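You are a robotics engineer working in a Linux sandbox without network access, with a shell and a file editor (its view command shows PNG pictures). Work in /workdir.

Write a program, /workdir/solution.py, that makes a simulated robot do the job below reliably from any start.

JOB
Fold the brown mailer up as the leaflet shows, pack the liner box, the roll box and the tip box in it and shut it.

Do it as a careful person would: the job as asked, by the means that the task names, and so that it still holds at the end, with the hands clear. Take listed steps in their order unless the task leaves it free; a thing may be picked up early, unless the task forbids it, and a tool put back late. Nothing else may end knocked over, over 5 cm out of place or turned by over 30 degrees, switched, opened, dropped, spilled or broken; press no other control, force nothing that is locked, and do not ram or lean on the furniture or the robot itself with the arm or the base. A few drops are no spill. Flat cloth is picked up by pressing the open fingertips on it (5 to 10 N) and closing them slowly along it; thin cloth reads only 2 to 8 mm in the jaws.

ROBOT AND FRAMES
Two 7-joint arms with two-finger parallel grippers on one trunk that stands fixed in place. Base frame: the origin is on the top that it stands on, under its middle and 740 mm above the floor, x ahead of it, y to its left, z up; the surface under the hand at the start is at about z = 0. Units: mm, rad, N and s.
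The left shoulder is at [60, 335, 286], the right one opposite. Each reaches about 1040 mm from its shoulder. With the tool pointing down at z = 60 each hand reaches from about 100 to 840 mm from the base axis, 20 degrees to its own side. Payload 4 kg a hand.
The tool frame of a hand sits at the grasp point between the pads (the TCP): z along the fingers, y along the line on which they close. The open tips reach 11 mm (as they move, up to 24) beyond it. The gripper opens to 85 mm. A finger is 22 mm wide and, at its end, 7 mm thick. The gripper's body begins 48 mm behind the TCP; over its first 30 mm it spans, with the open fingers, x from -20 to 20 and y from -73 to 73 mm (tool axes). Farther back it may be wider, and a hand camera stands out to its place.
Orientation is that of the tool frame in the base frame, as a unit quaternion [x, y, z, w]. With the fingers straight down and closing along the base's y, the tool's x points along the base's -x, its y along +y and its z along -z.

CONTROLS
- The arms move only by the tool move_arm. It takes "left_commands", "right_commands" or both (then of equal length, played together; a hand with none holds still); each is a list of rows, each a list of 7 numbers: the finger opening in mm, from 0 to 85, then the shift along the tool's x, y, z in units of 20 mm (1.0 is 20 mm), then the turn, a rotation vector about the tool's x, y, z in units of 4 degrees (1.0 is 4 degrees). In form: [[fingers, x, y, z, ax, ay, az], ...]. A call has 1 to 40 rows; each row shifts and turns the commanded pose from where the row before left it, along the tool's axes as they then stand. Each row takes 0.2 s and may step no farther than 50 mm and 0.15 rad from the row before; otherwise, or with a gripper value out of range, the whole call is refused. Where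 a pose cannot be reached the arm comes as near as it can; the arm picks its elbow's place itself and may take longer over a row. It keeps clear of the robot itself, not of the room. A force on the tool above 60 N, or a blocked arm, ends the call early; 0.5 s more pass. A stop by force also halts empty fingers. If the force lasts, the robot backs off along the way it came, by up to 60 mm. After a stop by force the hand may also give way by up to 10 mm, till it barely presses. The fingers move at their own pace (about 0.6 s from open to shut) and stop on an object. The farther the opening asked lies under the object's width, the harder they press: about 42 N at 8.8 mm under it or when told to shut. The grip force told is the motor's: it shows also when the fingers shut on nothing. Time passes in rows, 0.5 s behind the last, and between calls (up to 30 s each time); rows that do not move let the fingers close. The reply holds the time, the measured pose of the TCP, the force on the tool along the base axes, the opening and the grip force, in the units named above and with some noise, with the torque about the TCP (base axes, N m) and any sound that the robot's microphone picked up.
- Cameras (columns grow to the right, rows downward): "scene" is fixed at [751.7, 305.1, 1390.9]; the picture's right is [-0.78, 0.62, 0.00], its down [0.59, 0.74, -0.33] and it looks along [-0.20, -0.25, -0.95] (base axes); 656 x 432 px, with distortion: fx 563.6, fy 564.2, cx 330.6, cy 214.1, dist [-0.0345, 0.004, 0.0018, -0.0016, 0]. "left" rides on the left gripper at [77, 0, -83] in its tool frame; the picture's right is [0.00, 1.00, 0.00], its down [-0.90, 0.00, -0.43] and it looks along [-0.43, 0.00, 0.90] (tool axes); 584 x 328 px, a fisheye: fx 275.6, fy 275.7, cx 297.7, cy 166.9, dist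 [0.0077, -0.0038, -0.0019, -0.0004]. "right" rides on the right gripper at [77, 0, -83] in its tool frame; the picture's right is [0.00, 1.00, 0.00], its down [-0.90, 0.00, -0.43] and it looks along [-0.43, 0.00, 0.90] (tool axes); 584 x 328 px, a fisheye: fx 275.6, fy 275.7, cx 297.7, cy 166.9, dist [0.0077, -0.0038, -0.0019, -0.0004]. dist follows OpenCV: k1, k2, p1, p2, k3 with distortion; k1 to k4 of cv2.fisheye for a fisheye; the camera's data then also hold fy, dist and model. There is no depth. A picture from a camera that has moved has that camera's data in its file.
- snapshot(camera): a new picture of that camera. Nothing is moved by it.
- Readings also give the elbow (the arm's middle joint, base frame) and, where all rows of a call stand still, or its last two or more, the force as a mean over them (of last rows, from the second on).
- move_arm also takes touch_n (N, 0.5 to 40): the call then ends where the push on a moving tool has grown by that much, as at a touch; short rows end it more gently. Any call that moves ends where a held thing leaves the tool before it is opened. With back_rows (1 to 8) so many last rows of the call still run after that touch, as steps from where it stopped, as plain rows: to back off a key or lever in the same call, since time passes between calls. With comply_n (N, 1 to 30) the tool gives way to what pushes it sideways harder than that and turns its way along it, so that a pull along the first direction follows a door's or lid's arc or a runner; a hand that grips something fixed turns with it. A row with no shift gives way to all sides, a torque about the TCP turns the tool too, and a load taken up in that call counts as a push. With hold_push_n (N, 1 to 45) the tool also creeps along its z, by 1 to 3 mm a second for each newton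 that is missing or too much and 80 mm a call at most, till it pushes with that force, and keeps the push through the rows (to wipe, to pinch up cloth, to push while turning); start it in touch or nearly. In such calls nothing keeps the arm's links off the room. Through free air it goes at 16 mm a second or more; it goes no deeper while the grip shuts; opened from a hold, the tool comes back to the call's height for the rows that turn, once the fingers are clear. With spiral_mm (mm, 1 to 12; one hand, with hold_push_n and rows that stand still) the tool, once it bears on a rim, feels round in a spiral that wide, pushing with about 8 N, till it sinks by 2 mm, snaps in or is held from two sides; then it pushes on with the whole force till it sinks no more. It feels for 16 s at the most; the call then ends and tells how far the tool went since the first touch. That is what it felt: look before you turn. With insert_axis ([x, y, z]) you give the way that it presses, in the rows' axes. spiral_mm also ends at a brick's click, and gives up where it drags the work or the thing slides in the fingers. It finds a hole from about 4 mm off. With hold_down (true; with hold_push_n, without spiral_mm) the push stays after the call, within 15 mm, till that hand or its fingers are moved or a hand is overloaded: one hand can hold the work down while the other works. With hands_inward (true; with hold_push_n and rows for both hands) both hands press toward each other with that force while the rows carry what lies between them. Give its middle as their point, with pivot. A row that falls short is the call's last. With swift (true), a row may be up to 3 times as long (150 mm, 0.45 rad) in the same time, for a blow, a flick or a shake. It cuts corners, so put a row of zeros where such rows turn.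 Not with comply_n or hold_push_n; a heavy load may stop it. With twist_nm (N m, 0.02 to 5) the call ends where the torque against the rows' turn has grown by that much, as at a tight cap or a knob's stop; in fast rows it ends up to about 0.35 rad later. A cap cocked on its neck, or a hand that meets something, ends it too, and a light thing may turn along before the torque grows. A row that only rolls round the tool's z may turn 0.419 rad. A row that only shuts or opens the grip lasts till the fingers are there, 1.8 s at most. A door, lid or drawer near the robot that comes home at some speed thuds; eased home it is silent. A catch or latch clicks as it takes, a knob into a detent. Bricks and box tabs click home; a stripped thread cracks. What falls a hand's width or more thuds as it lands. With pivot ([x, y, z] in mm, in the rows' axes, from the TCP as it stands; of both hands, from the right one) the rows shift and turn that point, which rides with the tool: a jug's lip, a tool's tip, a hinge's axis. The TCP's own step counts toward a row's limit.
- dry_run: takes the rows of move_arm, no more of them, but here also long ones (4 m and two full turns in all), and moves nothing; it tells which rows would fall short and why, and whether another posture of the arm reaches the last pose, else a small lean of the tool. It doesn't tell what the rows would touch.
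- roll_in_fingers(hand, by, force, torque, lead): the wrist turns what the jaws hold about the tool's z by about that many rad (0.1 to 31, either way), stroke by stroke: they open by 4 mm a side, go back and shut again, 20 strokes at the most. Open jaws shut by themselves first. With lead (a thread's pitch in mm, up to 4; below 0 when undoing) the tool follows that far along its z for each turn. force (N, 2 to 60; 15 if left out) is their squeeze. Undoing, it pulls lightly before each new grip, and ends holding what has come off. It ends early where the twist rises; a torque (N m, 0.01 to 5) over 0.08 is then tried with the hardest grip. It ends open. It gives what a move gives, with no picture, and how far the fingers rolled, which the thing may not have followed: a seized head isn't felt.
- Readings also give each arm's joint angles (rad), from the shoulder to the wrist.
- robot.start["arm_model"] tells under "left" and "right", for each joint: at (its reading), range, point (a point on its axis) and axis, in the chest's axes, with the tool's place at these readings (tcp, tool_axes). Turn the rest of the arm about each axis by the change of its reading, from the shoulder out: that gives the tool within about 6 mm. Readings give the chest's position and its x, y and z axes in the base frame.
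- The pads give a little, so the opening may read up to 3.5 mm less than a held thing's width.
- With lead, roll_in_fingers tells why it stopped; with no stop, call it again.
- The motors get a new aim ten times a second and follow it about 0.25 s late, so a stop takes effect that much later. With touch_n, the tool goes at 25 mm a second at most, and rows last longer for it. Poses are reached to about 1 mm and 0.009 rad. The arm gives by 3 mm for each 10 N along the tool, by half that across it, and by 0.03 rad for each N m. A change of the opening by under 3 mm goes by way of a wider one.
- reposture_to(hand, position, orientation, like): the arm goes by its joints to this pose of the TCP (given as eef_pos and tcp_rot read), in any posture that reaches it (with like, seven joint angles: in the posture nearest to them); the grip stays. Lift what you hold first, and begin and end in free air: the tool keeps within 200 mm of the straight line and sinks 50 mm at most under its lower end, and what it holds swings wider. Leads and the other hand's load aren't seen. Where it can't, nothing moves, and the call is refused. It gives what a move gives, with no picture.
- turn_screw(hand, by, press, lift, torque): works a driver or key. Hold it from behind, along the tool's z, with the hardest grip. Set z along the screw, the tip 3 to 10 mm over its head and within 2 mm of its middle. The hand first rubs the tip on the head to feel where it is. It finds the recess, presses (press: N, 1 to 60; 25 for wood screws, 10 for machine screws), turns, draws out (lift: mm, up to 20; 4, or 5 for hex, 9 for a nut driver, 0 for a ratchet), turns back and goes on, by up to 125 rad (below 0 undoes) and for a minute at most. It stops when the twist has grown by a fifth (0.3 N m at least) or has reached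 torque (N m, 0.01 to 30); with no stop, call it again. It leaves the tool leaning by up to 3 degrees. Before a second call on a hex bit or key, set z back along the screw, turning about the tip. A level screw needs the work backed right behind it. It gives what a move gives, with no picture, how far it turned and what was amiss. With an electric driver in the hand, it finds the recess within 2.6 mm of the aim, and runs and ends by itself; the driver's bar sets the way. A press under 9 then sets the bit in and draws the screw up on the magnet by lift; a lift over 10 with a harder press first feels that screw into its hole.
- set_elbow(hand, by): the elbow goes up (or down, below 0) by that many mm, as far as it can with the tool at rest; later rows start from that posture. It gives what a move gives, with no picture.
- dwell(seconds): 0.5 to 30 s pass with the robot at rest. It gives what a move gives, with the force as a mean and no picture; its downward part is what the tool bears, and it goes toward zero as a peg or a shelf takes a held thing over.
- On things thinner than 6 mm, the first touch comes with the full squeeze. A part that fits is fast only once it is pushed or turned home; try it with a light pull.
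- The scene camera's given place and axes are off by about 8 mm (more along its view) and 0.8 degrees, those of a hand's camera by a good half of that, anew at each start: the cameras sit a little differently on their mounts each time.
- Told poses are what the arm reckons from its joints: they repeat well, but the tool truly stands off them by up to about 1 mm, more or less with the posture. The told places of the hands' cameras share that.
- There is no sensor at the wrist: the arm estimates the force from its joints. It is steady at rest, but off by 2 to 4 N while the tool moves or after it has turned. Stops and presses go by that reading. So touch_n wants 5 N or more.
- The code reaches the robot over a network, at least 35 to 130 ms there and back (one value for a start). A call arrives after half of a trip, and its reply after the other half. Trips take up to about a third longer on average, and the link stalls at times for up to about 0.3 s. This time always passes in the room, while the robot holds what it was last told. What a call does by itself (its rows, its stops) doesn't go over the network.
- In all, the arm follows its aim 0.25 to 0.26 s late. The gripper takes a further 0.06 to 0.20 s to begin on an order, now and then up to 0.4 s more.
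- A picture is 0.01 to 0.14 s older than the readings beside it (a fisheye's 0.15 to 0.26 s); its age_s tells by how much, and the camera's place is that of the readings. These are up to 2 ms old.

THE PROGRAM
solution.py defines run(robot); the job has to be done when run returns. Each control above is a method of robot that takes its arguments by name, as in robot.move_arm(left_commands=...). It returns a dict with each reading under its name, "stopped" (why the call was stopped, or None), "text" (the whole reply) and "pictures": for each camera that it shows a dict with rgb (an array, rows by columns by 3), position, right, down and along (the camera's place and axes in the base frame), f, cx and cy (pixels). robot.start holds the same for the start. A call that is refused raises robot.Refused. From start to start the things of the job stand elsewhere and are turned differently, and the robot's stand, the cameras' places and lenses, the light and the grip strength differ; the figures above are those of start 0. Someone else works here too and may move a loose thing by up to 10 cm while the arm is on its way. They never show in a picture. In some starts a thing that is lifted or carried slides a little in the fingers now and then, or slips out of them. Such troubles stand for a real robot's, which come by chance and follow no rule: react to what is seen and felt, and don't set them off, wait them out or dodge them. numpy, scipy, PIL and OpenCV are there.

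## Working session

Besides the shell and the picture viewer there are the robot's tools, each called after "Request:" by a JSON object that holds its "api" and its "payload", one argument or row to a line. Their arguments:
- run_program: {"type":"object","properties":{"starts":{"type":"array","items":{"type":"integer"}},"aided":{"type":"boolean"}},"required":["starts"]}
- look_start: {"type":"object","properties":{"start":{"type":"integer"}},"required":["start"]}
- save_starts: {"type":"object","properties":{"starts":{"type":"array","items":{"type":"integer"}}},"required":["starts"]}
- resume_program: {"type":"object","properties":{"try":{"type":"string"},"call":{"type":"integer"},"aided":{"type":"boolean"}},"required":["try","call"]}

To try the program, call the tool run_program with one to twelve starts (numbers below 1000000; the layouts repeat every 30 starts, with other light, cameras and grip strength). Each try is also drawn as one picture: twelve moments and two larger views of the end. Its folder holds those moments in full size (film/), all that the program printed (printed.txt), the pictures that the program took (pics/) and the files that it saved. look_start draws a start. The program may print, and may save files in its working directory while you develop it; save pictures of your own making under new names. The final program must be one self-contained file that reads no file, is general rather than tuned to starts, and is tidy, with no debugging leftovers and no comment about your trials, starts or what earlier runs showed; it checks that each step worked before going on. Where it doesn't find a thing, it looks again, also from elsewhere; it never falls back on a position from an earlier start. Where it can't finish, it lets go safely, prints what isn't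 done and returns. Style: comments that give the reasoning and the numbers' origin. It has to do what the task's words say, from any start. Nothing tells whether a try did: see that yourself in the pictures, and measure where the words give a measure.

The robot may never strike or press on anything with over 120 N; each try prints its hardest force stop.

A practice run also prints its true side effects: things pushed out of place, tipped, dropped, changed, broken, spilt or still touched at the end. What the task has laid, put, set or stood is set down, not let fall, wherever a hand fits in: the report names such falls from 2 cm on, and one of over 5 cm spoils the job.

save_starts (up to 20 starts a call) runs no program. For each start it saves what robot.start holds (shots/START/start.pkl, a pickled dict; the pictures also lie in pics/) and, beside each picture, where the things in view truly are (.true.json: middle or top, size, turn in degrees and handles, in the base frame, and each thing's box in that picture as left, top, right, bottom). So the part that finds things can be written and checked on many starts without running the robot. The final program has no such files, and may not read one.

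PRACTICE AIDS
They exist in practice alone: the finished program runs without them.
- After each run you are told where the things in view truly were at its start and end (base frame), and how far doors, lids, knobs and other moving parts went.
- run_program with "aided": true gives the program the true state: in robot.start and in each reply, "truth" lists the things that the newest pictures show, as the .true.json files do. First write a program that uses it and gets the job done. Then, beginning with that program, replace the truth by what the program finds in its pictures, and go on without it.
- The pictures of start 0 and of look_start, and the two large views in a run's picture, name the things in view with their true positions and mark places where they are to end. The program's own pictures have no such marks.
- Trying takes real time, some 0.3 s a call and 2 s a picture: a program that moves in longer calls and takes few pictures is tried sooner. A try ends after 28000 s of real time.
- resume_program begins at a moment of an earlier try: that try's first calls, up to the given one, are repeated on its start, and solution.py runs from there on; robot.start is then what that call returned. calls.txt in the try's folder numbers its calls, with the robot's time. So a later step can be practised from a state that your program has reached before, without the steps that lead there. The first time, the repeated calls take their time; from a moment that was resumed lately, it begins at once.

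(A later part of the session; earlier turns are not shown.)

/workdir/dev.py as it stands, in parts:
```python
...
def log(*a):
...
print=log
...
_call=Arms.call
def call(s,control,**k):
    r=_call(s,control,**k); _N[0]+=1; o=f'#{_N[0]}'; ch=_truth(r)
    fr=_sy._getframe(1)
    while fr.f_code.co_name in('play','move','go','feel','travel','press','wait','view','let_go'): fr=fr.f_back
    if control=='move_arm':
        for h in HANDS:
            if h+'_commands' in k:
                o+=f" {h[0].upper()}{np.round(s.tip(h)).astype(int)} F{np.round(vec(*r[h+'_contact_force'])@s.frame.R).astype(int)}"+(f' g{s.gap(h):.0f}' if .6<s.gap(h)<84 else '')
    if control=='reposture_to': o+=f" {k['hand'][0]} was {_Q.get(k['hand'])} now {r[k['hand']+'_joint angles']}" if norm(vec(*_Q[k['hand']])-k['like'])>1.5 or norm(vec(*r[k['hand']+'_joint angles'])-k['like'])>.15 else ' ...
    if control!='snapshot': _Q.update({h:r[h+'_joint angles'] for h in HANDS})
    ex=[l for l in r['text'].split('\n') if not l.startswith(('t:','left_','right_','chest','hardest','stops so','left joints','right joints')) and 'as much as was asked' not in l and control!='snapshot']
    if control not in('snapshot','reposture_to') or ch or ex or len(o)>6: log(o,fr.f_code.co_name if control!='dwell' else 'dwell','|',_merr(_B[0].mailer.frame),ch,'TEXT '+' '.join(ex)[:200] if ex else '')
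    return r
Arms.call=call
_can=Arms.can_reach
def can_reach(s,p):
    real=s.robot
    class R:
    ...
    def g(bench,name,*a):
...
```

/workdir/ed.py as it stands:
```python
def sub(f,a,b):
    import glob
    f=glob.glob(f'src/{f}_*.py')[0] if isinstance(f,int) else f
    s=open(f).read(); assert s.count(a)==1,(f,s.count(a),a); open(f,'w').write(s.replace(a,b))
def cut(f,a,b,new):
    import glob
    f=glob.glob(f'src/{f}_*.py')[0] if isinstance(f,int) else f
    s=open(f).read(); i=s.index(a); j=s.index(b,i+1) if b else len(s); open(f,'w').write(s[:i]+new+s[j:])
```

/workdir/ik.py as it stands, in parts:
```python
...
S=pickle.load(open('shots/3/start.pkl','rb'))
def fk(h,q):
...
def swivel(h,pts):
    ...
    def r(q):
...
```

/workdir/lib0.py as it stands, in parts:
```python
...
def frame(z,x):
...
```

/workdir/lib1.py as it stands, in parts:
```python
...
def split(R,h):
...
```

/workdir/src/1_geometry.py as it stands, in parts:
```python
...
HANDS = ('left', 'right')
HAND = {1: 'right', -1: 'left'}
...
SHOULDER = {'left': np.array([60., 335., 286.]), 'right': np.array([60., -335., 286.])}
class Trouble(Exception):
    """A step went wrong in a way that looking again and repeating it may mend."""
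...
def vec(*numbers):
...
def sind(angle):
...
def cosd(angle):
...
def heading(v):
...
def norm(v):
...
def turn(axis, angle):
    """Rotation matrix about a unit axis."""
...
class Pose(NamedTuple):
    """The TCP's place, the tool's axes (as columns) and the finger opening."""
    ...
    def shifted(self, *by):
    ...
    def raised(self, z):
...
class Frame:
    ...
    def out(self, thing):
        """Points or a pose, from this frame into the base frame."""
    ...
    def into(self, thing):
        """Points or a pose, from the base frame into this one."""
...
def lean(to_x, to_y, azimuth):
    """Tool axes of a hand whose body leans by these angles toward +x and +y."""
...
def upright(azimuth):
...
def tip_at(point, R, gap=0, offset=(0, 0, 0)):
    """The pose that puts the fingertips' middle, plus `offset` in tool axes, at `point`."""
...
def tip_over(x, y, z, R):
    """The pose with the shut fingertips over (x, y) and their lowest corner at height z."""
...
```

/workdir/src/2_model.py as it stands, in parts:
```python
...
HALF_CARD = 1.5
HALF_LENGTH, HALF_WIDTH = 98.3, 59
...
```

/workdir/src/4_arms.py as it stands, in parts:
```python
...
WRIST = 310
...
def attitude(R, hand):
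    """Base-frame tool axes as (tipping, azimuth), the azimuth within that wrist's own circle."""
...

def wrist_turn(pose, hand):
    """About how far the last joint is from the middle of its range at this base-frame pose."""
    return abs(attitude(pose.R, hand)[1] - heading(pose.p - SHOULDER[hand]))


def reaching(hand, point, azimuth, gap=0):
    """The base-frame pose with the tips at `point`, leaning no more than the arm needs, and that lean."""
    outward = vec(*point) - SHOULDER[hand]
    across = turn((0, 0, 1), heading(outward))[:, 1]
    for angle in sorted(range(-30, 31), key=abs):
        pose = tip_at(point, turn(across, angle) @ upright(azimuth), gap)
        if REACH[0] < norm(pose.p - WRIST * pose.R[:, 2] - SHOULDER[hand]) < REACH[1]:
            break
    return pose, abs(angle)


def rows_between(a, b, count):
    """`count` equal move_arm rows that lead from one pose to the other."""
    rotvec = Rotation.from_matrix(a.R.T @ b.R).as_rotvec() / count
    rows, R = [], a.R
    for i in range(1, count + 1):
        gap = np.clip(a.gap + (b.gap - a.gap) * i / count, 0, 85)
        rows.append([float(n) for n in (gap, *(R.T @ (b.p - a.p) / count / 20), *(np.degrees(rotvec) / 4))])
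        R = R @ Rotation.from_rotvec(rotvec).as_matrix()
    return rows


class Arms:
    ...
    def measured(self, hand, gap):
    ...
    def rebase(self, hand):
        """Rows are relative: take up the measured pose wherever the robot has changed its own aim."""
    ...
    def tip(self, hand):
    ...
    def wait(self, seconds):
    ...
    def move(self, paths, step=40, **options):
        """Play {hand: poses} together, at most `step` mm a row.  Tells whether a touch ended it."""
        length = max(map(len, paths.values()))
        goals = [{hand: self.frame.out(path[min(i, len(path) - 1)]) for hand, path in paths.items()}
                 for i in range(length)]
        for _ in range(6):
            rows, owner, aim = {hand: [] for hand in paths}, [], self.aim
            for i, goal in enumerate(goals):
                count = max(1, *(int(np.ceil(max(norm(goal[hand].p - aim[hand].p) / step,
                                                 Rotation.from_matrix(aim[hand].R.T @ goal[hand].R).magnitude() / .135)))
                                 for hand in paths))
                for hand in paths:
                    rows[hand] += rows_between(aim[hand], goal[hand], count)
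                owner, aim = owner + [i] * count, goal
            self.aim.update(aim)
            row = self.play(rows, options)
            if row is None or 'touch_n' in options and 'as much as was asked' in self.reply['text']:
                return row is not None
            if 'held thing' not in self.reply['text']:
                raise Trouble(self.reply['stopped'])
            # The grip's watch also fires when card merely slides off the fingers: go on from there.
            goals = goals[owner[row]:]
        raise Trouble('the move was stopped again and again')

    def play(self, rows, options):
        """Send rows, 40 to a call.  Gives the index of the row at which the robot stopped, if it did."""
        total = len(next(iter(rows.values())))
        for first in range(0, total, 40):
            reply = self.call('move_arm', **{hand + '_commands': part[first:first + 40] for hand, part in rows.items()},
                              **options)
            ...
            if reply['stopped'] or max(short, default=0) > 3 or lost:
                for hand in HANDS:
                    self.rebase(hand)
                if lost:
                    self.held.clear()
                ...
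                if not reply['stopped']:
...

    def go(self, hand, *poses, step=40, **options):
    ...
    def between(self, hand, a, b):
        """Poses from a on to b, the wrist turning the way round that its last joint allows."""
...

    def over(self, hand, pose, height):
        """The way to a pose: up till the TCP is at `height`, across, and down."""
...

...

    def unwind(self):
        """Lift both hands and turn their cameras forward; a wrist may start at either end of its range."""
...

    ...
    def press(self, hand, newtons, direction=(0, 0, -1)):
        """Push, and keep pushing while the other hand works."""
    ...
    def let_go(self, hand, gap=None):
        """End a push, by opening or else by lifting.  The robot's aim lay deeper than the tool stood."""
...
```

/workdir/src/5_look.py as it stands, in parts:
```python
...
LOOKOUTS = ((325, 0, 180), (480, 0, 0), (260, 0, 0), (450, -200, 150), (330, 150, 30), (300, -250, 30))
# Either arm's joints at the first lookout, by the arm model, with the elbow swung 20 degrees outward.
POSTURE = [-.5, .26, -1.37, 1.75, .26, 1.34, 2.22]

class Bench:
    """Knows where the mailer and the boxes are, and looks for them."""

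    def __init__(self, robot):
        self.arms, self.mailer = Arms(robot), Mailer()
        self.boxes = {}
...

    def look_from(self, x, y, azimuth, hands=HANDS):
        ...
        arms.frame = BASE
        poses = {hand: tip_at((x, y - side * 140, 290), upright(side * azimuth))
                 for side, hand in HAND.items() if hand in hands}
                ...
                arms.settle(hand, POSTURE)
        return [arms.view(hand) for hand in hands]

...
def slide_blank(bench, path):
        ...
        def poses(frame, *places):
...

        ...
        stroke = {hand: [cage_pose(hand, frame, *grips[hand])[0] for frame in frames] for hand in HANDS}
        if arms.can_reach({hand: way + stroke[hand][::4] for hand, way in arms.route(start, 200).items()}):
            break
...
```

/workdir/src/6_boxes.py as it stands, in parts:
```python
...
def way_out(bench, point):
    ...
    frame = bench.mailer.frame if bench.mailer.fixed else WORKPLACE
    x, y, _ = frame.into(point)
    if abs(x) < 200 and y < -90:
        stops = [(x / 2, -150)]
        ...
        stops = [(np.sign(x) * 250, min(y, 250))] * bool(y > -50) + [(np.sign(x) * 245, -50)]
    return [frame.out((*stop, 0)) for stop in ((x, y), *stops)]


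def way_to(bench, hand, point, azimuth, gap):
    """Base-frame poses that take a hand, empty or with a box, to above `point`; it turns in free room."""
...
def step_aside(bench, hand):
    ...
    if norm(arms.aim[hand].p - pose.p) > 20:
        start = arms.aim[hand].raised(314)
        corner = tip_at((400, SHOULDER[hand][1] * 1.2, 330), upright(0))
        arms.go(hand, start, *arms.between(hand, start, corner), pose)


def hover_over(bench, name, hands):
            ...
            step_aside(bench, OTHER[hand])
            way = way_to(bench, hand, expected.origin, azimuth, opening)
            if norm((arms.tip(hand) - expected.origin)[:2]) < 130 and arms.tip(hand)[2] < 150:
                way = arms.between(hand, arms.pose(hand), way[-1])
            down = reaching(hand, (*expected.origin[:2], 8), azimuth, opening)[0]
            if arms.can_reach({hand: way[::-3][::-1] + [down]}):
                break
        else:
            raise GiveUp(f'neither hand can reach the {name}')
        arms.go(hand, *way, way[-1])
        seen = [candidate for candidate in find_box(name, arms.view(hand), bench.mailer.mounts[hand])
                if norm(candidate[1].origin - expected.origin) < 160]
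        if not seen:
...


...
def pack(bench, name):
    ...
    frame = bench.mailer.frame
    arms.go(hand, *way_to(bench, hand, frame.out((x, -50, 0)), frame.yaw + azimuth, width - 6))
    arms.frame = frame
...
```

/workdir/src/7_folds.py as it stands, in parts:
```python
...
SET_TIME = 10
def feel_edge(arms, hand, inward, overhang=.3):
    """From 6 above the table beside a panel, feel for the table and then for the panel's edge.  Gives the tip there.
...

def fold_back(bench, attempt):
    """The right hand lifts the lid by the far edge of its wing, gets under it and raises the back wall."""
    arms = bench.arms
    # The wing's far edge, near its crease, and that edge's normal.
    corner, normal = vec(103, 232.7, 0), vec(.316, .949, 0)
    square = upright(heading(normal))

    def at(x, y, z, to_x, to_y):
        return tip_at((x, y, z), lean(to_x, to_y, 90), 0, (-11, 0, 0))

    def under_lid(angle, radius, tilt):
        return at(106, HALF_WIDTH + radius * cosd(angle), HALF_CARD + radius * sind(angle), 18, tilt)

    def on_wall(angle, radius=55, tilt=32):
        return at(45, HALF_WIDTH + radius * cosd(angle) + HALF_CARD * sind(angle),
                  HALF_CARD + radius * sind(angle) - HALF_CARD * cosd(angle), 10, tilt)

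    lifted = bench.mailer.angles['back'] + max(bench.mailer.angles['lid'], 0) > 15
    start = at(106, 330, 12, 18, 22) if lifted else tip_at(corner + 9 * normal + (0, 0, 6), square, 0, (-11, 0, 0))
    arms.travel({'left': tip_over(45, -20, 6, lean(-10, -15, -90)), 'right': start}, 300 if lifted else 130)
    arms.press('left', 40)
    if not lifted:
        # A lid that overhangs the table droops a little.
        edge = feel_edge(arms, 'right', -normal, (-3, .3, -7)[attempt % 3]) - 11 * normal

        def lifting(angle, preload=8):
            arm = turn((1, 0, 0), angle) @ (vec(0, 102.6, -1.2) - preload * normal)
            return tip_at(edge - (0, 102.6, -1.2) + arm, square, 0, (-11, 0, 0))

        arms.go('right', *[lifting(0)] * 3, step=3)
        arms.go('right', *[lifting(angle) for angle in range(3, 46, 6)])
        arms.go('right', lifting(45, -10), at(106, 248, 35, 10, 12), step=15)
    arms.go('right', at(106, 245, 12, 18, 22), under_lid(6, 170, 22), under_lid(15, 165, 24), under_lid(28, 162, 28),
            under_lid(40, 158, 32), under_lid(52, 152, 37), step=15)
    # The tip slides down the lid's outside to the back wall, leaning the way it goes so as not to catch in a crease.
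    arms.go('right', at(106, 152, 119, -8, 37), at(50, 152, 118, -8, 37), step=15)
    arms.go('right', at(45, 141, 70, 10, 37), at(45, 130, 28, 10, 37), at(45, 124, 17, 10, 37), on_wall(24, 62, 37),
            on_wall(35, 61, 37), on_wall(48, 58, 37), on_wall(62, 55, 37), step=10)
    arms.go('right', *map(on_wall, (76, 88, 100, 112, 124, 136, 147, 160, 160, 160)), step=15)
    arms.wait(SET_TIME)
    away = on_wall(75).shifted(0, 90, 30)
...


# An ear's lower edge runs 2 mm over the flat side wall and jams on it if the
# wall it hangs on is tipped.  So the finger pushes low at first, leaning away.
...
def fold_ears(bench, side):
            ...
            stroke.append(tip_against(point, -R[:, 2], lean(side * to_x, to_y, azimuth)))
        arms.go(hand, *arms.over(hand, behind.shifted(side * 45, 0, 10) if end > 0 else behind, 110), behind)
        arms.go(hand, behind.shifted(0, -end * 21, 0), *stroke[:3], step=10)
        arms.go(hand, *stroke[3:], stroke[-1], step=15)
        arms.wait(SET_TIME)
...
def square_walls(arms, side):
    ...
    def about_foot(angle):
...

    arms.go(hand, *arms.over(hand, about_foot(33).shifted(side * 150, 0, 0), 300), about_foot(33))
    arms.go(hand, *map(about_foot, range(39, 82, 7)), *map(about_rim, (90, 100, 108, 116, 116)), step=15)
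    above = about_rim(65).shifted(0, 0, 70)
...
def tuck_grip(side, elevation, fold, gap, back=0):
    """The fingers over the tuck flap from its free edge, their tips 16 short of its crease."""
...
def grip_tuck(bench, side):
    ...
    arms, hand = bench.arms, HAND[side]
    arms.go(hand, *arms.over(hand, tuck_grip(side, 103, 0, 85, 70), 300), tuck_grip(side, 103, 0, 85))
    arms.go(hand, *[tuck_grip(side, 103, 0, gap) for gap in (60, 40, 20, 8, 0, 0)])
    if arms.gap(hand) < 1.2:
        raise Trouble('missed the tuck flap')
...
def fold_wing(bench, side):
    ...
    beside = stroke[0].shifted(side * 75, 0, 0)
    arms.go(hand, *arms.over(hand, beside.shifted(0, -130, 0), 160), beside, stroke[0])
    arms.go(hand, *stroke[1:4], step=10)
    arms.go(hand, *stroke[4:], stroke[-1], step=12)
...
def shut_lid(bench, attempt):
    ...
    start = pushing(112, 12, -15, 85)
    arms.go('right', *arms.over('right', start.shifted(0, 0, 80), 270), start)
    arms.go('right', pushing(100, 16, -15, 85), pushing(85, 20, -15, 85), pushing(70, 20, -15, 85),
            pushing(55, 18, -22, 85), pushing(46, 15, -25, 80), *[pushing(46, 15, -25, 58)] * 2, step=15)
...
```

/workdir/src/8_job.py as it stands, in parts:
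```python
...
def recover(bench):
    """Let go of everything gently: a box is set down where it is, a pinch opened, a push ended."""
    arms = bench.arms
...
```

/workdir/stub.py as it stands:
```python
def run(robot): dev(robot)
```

```bash
cd /workdir; sed -n 1,12p runs/043_start6/calls.txt; python - <<'E'
from ed import *
# ---- arms
cut(4,"def wrist_turn","def reaching",'''def wrist_turn(pose, hand):
    """About how far the last joint is from the middle of its range at this base-frame pose."""
    return abs(attitude(pose.R, hand)[1] - heading(pose.p - SHOULDER[hand]))


def posture(model, chest, hand, pose):
    """Joint angles for a base-frame pose, by the arm's model, with the elbow up and swung 17 degrees outward."""
    side = 1 if hand == 'right' else -1

    def misses(joints):
        R, shift, places = np.eye(3), chest, []
        for angle, at, point, axis in zip(joints, model['at'], np.array(model['point']), np.array(model['axis'])):
            places.append(R @ point + shift)
            step = turn(axis / norm(axis), np.degrees(angle - at))
            R, shift = R @ step, R @ (point - step @ point) + shift
        elbow, wrist = places[3] - SHOULDER[hand], places[5] - SHOULDER[hand]
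        outward = turn((0, 0, 1), heading(wrist))[:, 1] * -side
        return [*(R @ model['tcp'] + shift - pose.p) / 300,
                *Rotation.from_matrix(pose.R.T @ R @ np.transpose(model['tool_axes'])).as_rotvec(),
                elbow @ outward / norm(np.cross(elbow, wrist / norm(wrist))) - sind(17)]

    toward = np.radians(heading(pose.p - SHOULDER[hand]))
    last = side * (np.radians(attitude(pose.R, hand)[1]) - toward) - .3
    return least_squares(misses, [side * toward - .5, .5, -.7, 1.6, .25, 1.2, last], max_nfev=20).x.tolist()


''')
cut(4,"    def over(self","    def unwind",'''    def swing(self, hand, azimuth):
        """Turn the hand on the spot, by the joints, as near to that base-frame azimuth as the wrist gets here.

        Turned by rows, the arm shares the turn among all joints, and the elbow drifts into their limits.
        """
        now, start = self.aim[hand], self.robot.start
        pose = Pose(now.p, upright(within_wrist(hand, now.p, attitude(upright(azimuth), hand)[1])), now.gap)
        try:
            self.call('reposture_to', hand=hand, position=pose.p.tolist(),
                      orientation=Rotation.from_matrix(pose.R).as_quat().tolist(),
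                      like=posture(start['arm_model'][hand], vec(*start['chest position']), hand, pose))
        except Trouble:
            return
        self.aim[hand] = pose
        if self.reply['stopped']:
            self.rebase(hand)
            raise Trouble(self.reply['stopped'])

    def face(self, poses, height):
        """Get ready to travel to these poses: rise to `height` and make any large turn there."""
        for hand, pose in poses.items():
            azimuth = attitude(self.frame.R @ pose.R, hand)[1]
            if abs(azimuth - attitude(self.aim[hand].R, hand)[1]) > 60:
                if self.aim[hand].p[2] < height:
                    self.go(hand, self.pose(hand).raised(height))
                self.swing(hand, azimuth)

    def route(self, poses, height):
        """Ways for one or both hands to their poses, with the TCP at `height` or more in between, as {hand: poses}.

        The robot does not keep its hands apart, so each first moves out to its
        own side, there goes forward or back, and only then comes in.
        """
        legs = {}
        for hand, pose in poses.items():
            start, end = self.aim[hand].raised(height), self.frame.out(pose).raised(height)
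            y = (max if hand == 'left' else min)(start.p[1], end.p[1])
            a, b = (self.frame.into(at.shifted(0, y - at.p[1], 0)) for at in (start, end))
            legs[hand] = [self.frame.into(start), a], self.between(hand, a, b), [pose.raised(height), pose]
        longest = max(len(across) for _, across, _ in legs.values())
        return {hand: out + across + across[-1:] * (longest - len(across)) + back for hand, (out, across, back) in legs.items()}

    def travel(self, poses, height):
        self.face(poses, height)
        self.move(self.route(poses, height))

''')
sub(4,"def posture(","""def within_wrist(hand, point, azimuth):
    \"\"\"The azimuth nearest to this one that leaves the last joint (175 either way) some room at that place.\"\"\"
    middle = heading(point - SHOULDER[hand]) + (15 if hand == 'right' else -15)
    return float(np.clip(azimuth, middle - 155, middle + 155))


def posture(""")
# skip repeated goals
sub(4,"""                for hand in paths:
                    rows[hand] += rows_between""","""                for hand in paths:
                    rows[hand] += rows_between""")
# ---- look
cut(5,"# Either arm's joints","class Bench","\n\n")
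s=open('src/5_look.py').read().replace("\n\n\n\nclass Bench","\n\n\nclass Bench"); open('src/5_look.py','w').write(s)
cut(5,"        poses = {hand: tip_at((x, y - side","        return [arms.view",'''        azimuths = {hand: attitude(arms.aim[hand].R, hand)[1] for hand in hands}
        # A leaning hand straightens as it rises, or its wrist would be overbent.
        arms.move({hand: [arms.aim[hand]._replace(R=upright(azimuths[hand])).raised(314)] for hand in hands})
        places = {hand: vec(x, y - side * 140, 290) for side, hand in HAND.items() if hand in hands}
        arms.move(arms.route({hand: tip_at(place, upright(within_wrist(hand, place, azimuths[hand])))
                              for hand, place in places.items()}, 314))
        for hand in hands:
            arms.swing(hand, azimuth if hand == 'right' else -azimuth)
''')
sub(5,"        if arms.can_reach({hand: way + stroke","        arms.face(start, 200)\n        if arms.can_reach({hand: way + stroke")
# ---- boxes
cut(6,"    x, y, _ = frame.into(point)\n    if abs(x) < 200 and y < -90","    return [frame.out((*stop",'''    x, y, z = frame.into(point)
    if abs(x) < 200 and y < -90:
        stops = [(x / 2, -150)]
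    elif y < 50 or z > 280 or not bench.mailer.fixed:
        stops = [(np.clip(x, -245, 245), -60)]
    else:
        stops = [(np.sign(x) * 250, min(y, 250)), (np.sign(x) * 245, -60)]
''')
sub(6,"""            way = way_to(bench, hand, expected.origin, azimuth, opening)
            if norm((arms.tip(hand) - expected.origin)[:2]) < 130 and arms.tip(hand)[2] < 150:
                way = arms.between(hand, arms.pose(hand), way[-1])
            down = reaching(hand, (*expected.origin[:2], 8), azimuth, opening)[0]
            if arms.can_reach({hand: way[::-3][::-1] + [down]}):
""","""            down = reaching(hand, (*expected.origin[:2], 8), azimuth, opening)[0]
            if arms.tip(hand)[2] > 280:
                arms.face({hand: down}, 0)
            way = way_to(bench, hand, expected.origin, azimuth, opening)
            if norm((arms.tip(hand) - expected.origin)[:2]) < 130 and arms.tip(hand)[2] < 150:
                way = arms.between(hand, arms.pose(hand), way[-1])
            if arms.can_reach({hand: way[::-2][::-1] + [down]}):
""")
sub(6,"frame.out((x, -50, 0)), frame.yaw","frame.out((x, -60, 0)), frame.yaw")
sub(6,"""        start = arms.aim[hand].raised(314)
        corner = tip_at((400, SHOULDER[hand][1] * 1.2, 330), upright(0))
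        arms.go(hand, start, *arms.between(hand, start, corner), pose)
""","""        corner = tip_at((400, SHOULDER[hand][1] * 1.2, 330), upright(0))
        arms.travel({hand: corner}, 314)
        arms.go(hand, pose)
""")
# ---- folds
cut(7,"def fold_back","# An ear's lower edge",'''def fold_back(bench, attempt):
    """The right hand lifts the lid by the far edge of its wing, bends it up from below, and then gets behind the back wall."""
    arms = bench.arms
    # The wing's far edge, near its crease, and that edge's normal.
    corner, normal = vec(103, 232.7, 0), vec(.316, .949, 0)
    square = upright(heading(normal))

    def at(x, y, z, to_x, to_y):
        return tip_at((x, y, z), lean(to_x, to_y, 90), 0, (-11, 0, 0))

    def under_wing(angle, radius, tilt):
        """Polar about the back wall's crease.  The lean outward lets the tuck flap pass the gripper's links."""
        return at(110, HALF_WIDTH + radius * cosd(angle), HALF_CARD + radius * sind(angle), 27, tilt)

    def on_wall(angle, radius=55, tilt=32):
        return at(45, HALF_WIDTH + radius * cosd(angle) + HALF_CARD * sind(angle),
                  HALF_CARD + radius * sind(angle) - HALF_CARD * cosd(angle), 10, tilt)

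    elevation = bench.mailer.angles['back'] + bench.mailer.angles['lid']
    flat, behind = elevation < 5, at(110, 270, 60, 27, 20)
    start = tip_at(corner + 9 * normal + (0, 0, 6), square, 0, (-11, 0, 0)) if flat else behind.shifted(90, 0, 0)
    arms.travel({'left': tip_over(45, -20, 6, lean(-10, -15, -90)), 'right': start}, 130 if flat else 300)
    arms.press('left', 40)
    if flat:
        # A lid that overhangs the table droops a little.
        edge = feel_edge(arms, 'right', -normal, (-3, .3, -7)[attempt % 3]) - 11 * normal

        def lifting(angle, preload=8):
            arm = turn((1, 0, 0), angle) @ (vec(0, 102.6, -1.2) - preload * normal)
            return tip_at(edge - (0, 102.6, -1.2) + arm, square, 0, (-11, 0, 0))

        arms.go('right', *[lifting(0)] * 3, step=3)
        arms.go('right', *[lifting(angle) for angle in range(4, 53, 6)])
        arms.go('right', lifting(52, -10), at(110, 248, 45, 14, 12), step=15)
    if elevation < 35:
        arc = [under_wing(*place) for place in ((6, 170, 22), (15, 165, 24), (28, 158, 27), (40, 152, 27), (52, 146, 25),
                                                (65, 142, 22), (78, 140, 18), (90, 140, 15), (100, 140, 15))]
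        arms.go('right', at(110, 248, 14, 27, 22), *arc, *arc[-1:] * 8, step=15)
        # Let go, the wall rests at about 35 degrees.  A tip that slid sideways instead would catch in the wing's crease.
        arms.go('right', *arc[7:2:-1], behind, step=25)
    arms.go('right', at(45, 260, 30, 14, 20), at(45, 180, 26, 12, 28), on_wall(24, 62), on_wall(36, 60),
            on_wall(48, 58), on_wall(62), step=15)
    arms.go('right', *map(on_wall, (76, 88, 100, 112, 124, 136, 147, 160, 160, 160)), step=15)
    arms.wait(SET_TIME)
    away = on_wall(75).shifted(0, 90, 30)
    arms.go('right', *map(on_wall, range(150, 70, -12)), away, away.shifted(170, 50, 30), step=20)
    arms.let_go('left')


''')
sub(7,"""        arms.go(hand, *arms.over(hand, behind.shifted(side * 45, 0, 10) if end > 0 else behind, 110), behind)
        arms.go(hand, behind.shifted(0, -end * 21, 0), *stroke[:3], step=10)
""","""        arms.travel({hand: behind.shifted(side * 45, 0, 10) if end > 0 else behind}, 110)
        arms.go(hand, behind, behind.shifted(0, -end * 21, 0), *stroke[:3], step=10)
""")
sub(7,"""    arms.go(hand, *arms.over(hand, about_foot(33).shifted(side * 150, 0, 0), 300), about_foot(33))
""","""    arms.travel({hand: about_foot(33).shifted(side * 150, 0, 0)}, 300)
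    arms.go(hand, about_foot(33))
""")
sub(7,"""    arms.go(hand, *arms.over(hand, tuck_grip(side, 103, 0, 85, 70), 300), tuck_grip(side, 103, 0, 85))
    arms.go(hand, *[tuck_grip(side, 103, 0, gap) for gap in (60, 40, 20, 8, 0, 0)])
""","""    arms.travel({hand: tuck_grip(side, 103, 0, 85, 70)}, 300)
    arms.go(hand, *[tuck_grip(side, 103, 0, gap) for gap in (85, 60, 40, 20, 8, 0, 0)])
""")
sub(7,"""    arms.go(hand, *arms.over(hand, beside.shifted(0, -130, 0), 160), beside, stroke[0])
""","""    arms.travel({hand: beside.shifted(0, -130, 0)}, 160)
    arms.go(hand, beside, stroke[0])
""")
sub(7,"""    arms.go('right', *arms.over('right', start.shifted(0, 0, 80), 270), start)
""","""    arms.travel({'right': start.shifted(0, 0, 80)}, 270)
    arms.go('right', start)
""")
sub(8,'''    for hand in HANDS:
        try:
            if hand in arms.held''','''    for hand in sorted(HANDS, key=lambda hand: hand in arms.pressing):
        try:
            if hand in arms.held''')
sub(8,'''a push ended."""''','''a push ended last."""''')
# dev: posture warnings
cut('dev.py',"    if control=='reposture_to'","    ex=[l for",'''    if control!='snapshot':
        for h in HANDS:
            if h+'_commands' in k or k.get('hand')==h:
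                q=vec(*r[h+'_joint angles']); g=np.array(s.robot.start['arm_model'][h]['range']); near=np.flatnonzero((q<g[:,0]+.12)|(q>g[:,1]-.12))
                P=s.measured(h,0); w=P.p-WRIST*P.R[:,2]-SHOULDER[h]; e=vec(*r[h+'_elbow'])-SHOULDER[h]; w/=norm(w); e-=w*(e@w); up=vec(0,0,1)-w*w[2]; up/=norm(up)
                sw=np.degrees(np.arctan2(e@np.cross(w,up)*(1 if h=='right' else -1),e@up))
                if len(near) or not -12<sw<48: o+=f" !{h[0]} sw{sw:.0f}"+''.join(f' q{i+1}={q[i]:.2f}' for i in near)
''')
sub('dev.py',"    r=_call(s,control,**k);","    try: r=_call(s,control,**k)\n    except Trouble as e: log('REFUSED',e); raise\n    pass;")
sub('dev.py',"'travel','press'","'travel','face','swing','press'")
E
grep -n "arms.over\|\.settle" src/*.py; ./mk stub.py; python - <<'E'
exec(open('ik.py').read().split("if __name__")[0])
print([k for k in S if k!='pictures'])
np.set_printoptions(precision=2)
for h,p,a in(('right',(325,-140,290),180),('right',(325,-140,290),-90),('left',(325,140,290),90),('left',(325,140,290),-180),('right',(480,-140,290),0),('left',(260,140,290),0),('right',(350,-161,100),180),('left',(145,650,330),0),('left',(450,-60,290),-150),('right',(300,-390,290),30)):
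    t=time.time(); P=tip_at(p,upright(within_wrist(h,vec(*p),a))); q=vec(*posture(S['arm_model'][h],vec(*S['chest position']),h,P)); r=fk(h,q); print(h,p,a,q,norm(r[0]-P.p).round(1),swivel(h,r[2]).round(),f'{time.time()-t:.2f}')
E
```

```text
1 5.6 s move_arm
2 6.4 s move_arm
3 14.1 s move_arm
4 17.5 s reposture_to
5 25.9 s reposture_to
6 26.0 s snapshot
7 26.1 s snapshot
8 27.0 s move_arm
9 33.6 s move_arm
10 33.8 s snapshot
11 33.9 s snapshot
12 34.8 s move_arm
['stopped', 'text', 't', 'left_eef_pos', 'left_tcp_rot', 'left_contact_force', 'left_moment', 'left_finger_gap', 'left_grip_force', 'left_joint angles', 'left_elbow', 'right_eef_pos', 'right_tcp_rot', 'right_contact_force', 'right_moment', 'right_finger_gap', 'right_grip_force', 'right_joint angles', 'right_elbow', 'chest position', 'chest axes', 'arm_model']
right (325, -140, 290) 180 [-0.47  0.23 -1.3   1.75  0.23  1.33  2.26] 0.2 17.0 0.02
right (325, -140, 290) -90 [-0.47  0.23 -1.3   1.76  0.23  1.33 -2.45] 0.2 17.0 0.02
left (325, 140, 290) 90 [-0.47  0.23 -1.3   1.75  0.23  1.33 -2.45] 0.2 17.0 0.02
left (325, 140, 290) -180 [-0.47  0.23 -1.3   1.75  0.23  1.33  2.26] 0.2 17.0 0.02
right (480, -140, 290) 0 [ 0.05  0.43 -0.59  1.36  0.24  1.42 -0.63] 0.2 17.0 0.01
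left (260, 140, 290) 0 [-0.85  0.23 -1.82  1.87  0.22  1.33 -1.03] 0.2 17.0 0.02
right (350, -161, 100) 180 [ 0.01  0.44 -0.67  2.12  0.41  0.72  2.19] 0.2 17.0 0.01
left (145, 650, 330) 0 [-2.41  0.21 -1.31  1.63  0.21  1.46  1.08] 0.2 17.0 0.02
left (450, -60, 290) -150 [ 0.6   0.63 -0.4   0.99  0.23  1.56  1.69] 0.2 17.0 0.01
right (300, -390, 290) 30 [-2.13  0.25 -2.09  1.94  0.23  1.34  0.49] 0.2 17.0 0.03
```

```bash
cd /workdir && ls && wc -l src/*.py dev.py && cat stub.py && cat mk
```

```text
c1.py
chk.py
dev.py
ed.py
geo.py
geo0.py
ik.py
lay.py
lg
lib0.py
lib1.py
mk
mont.py
pics
runs
shots
solution.py
src
st.py
stages.py
stages_039.py
start0
stub.py
t1.py
t2.py
t3.py
tab.py
tv.py
v
vis.py
  156 src/1_geometry.py
  117 src/2_model.py
  220 src/3_vision.py
  262 src/4_arms.py
  176 src/5_look.py
  189 src/6_boxes.py
  350 src/7_folds.py
  153 src/8_job.py
   88 dev.py
 1711 total
def run(robot): dev(robot)
#!/bin/bash
cd /workdir
if [ -n "$1" ]; then cat src/*.py dev.py $1 > solution.py; else cat src/*.py > solution.py; fi
python -c "import ast;ast.parse(open('/workdir/solution.py').read())"
```

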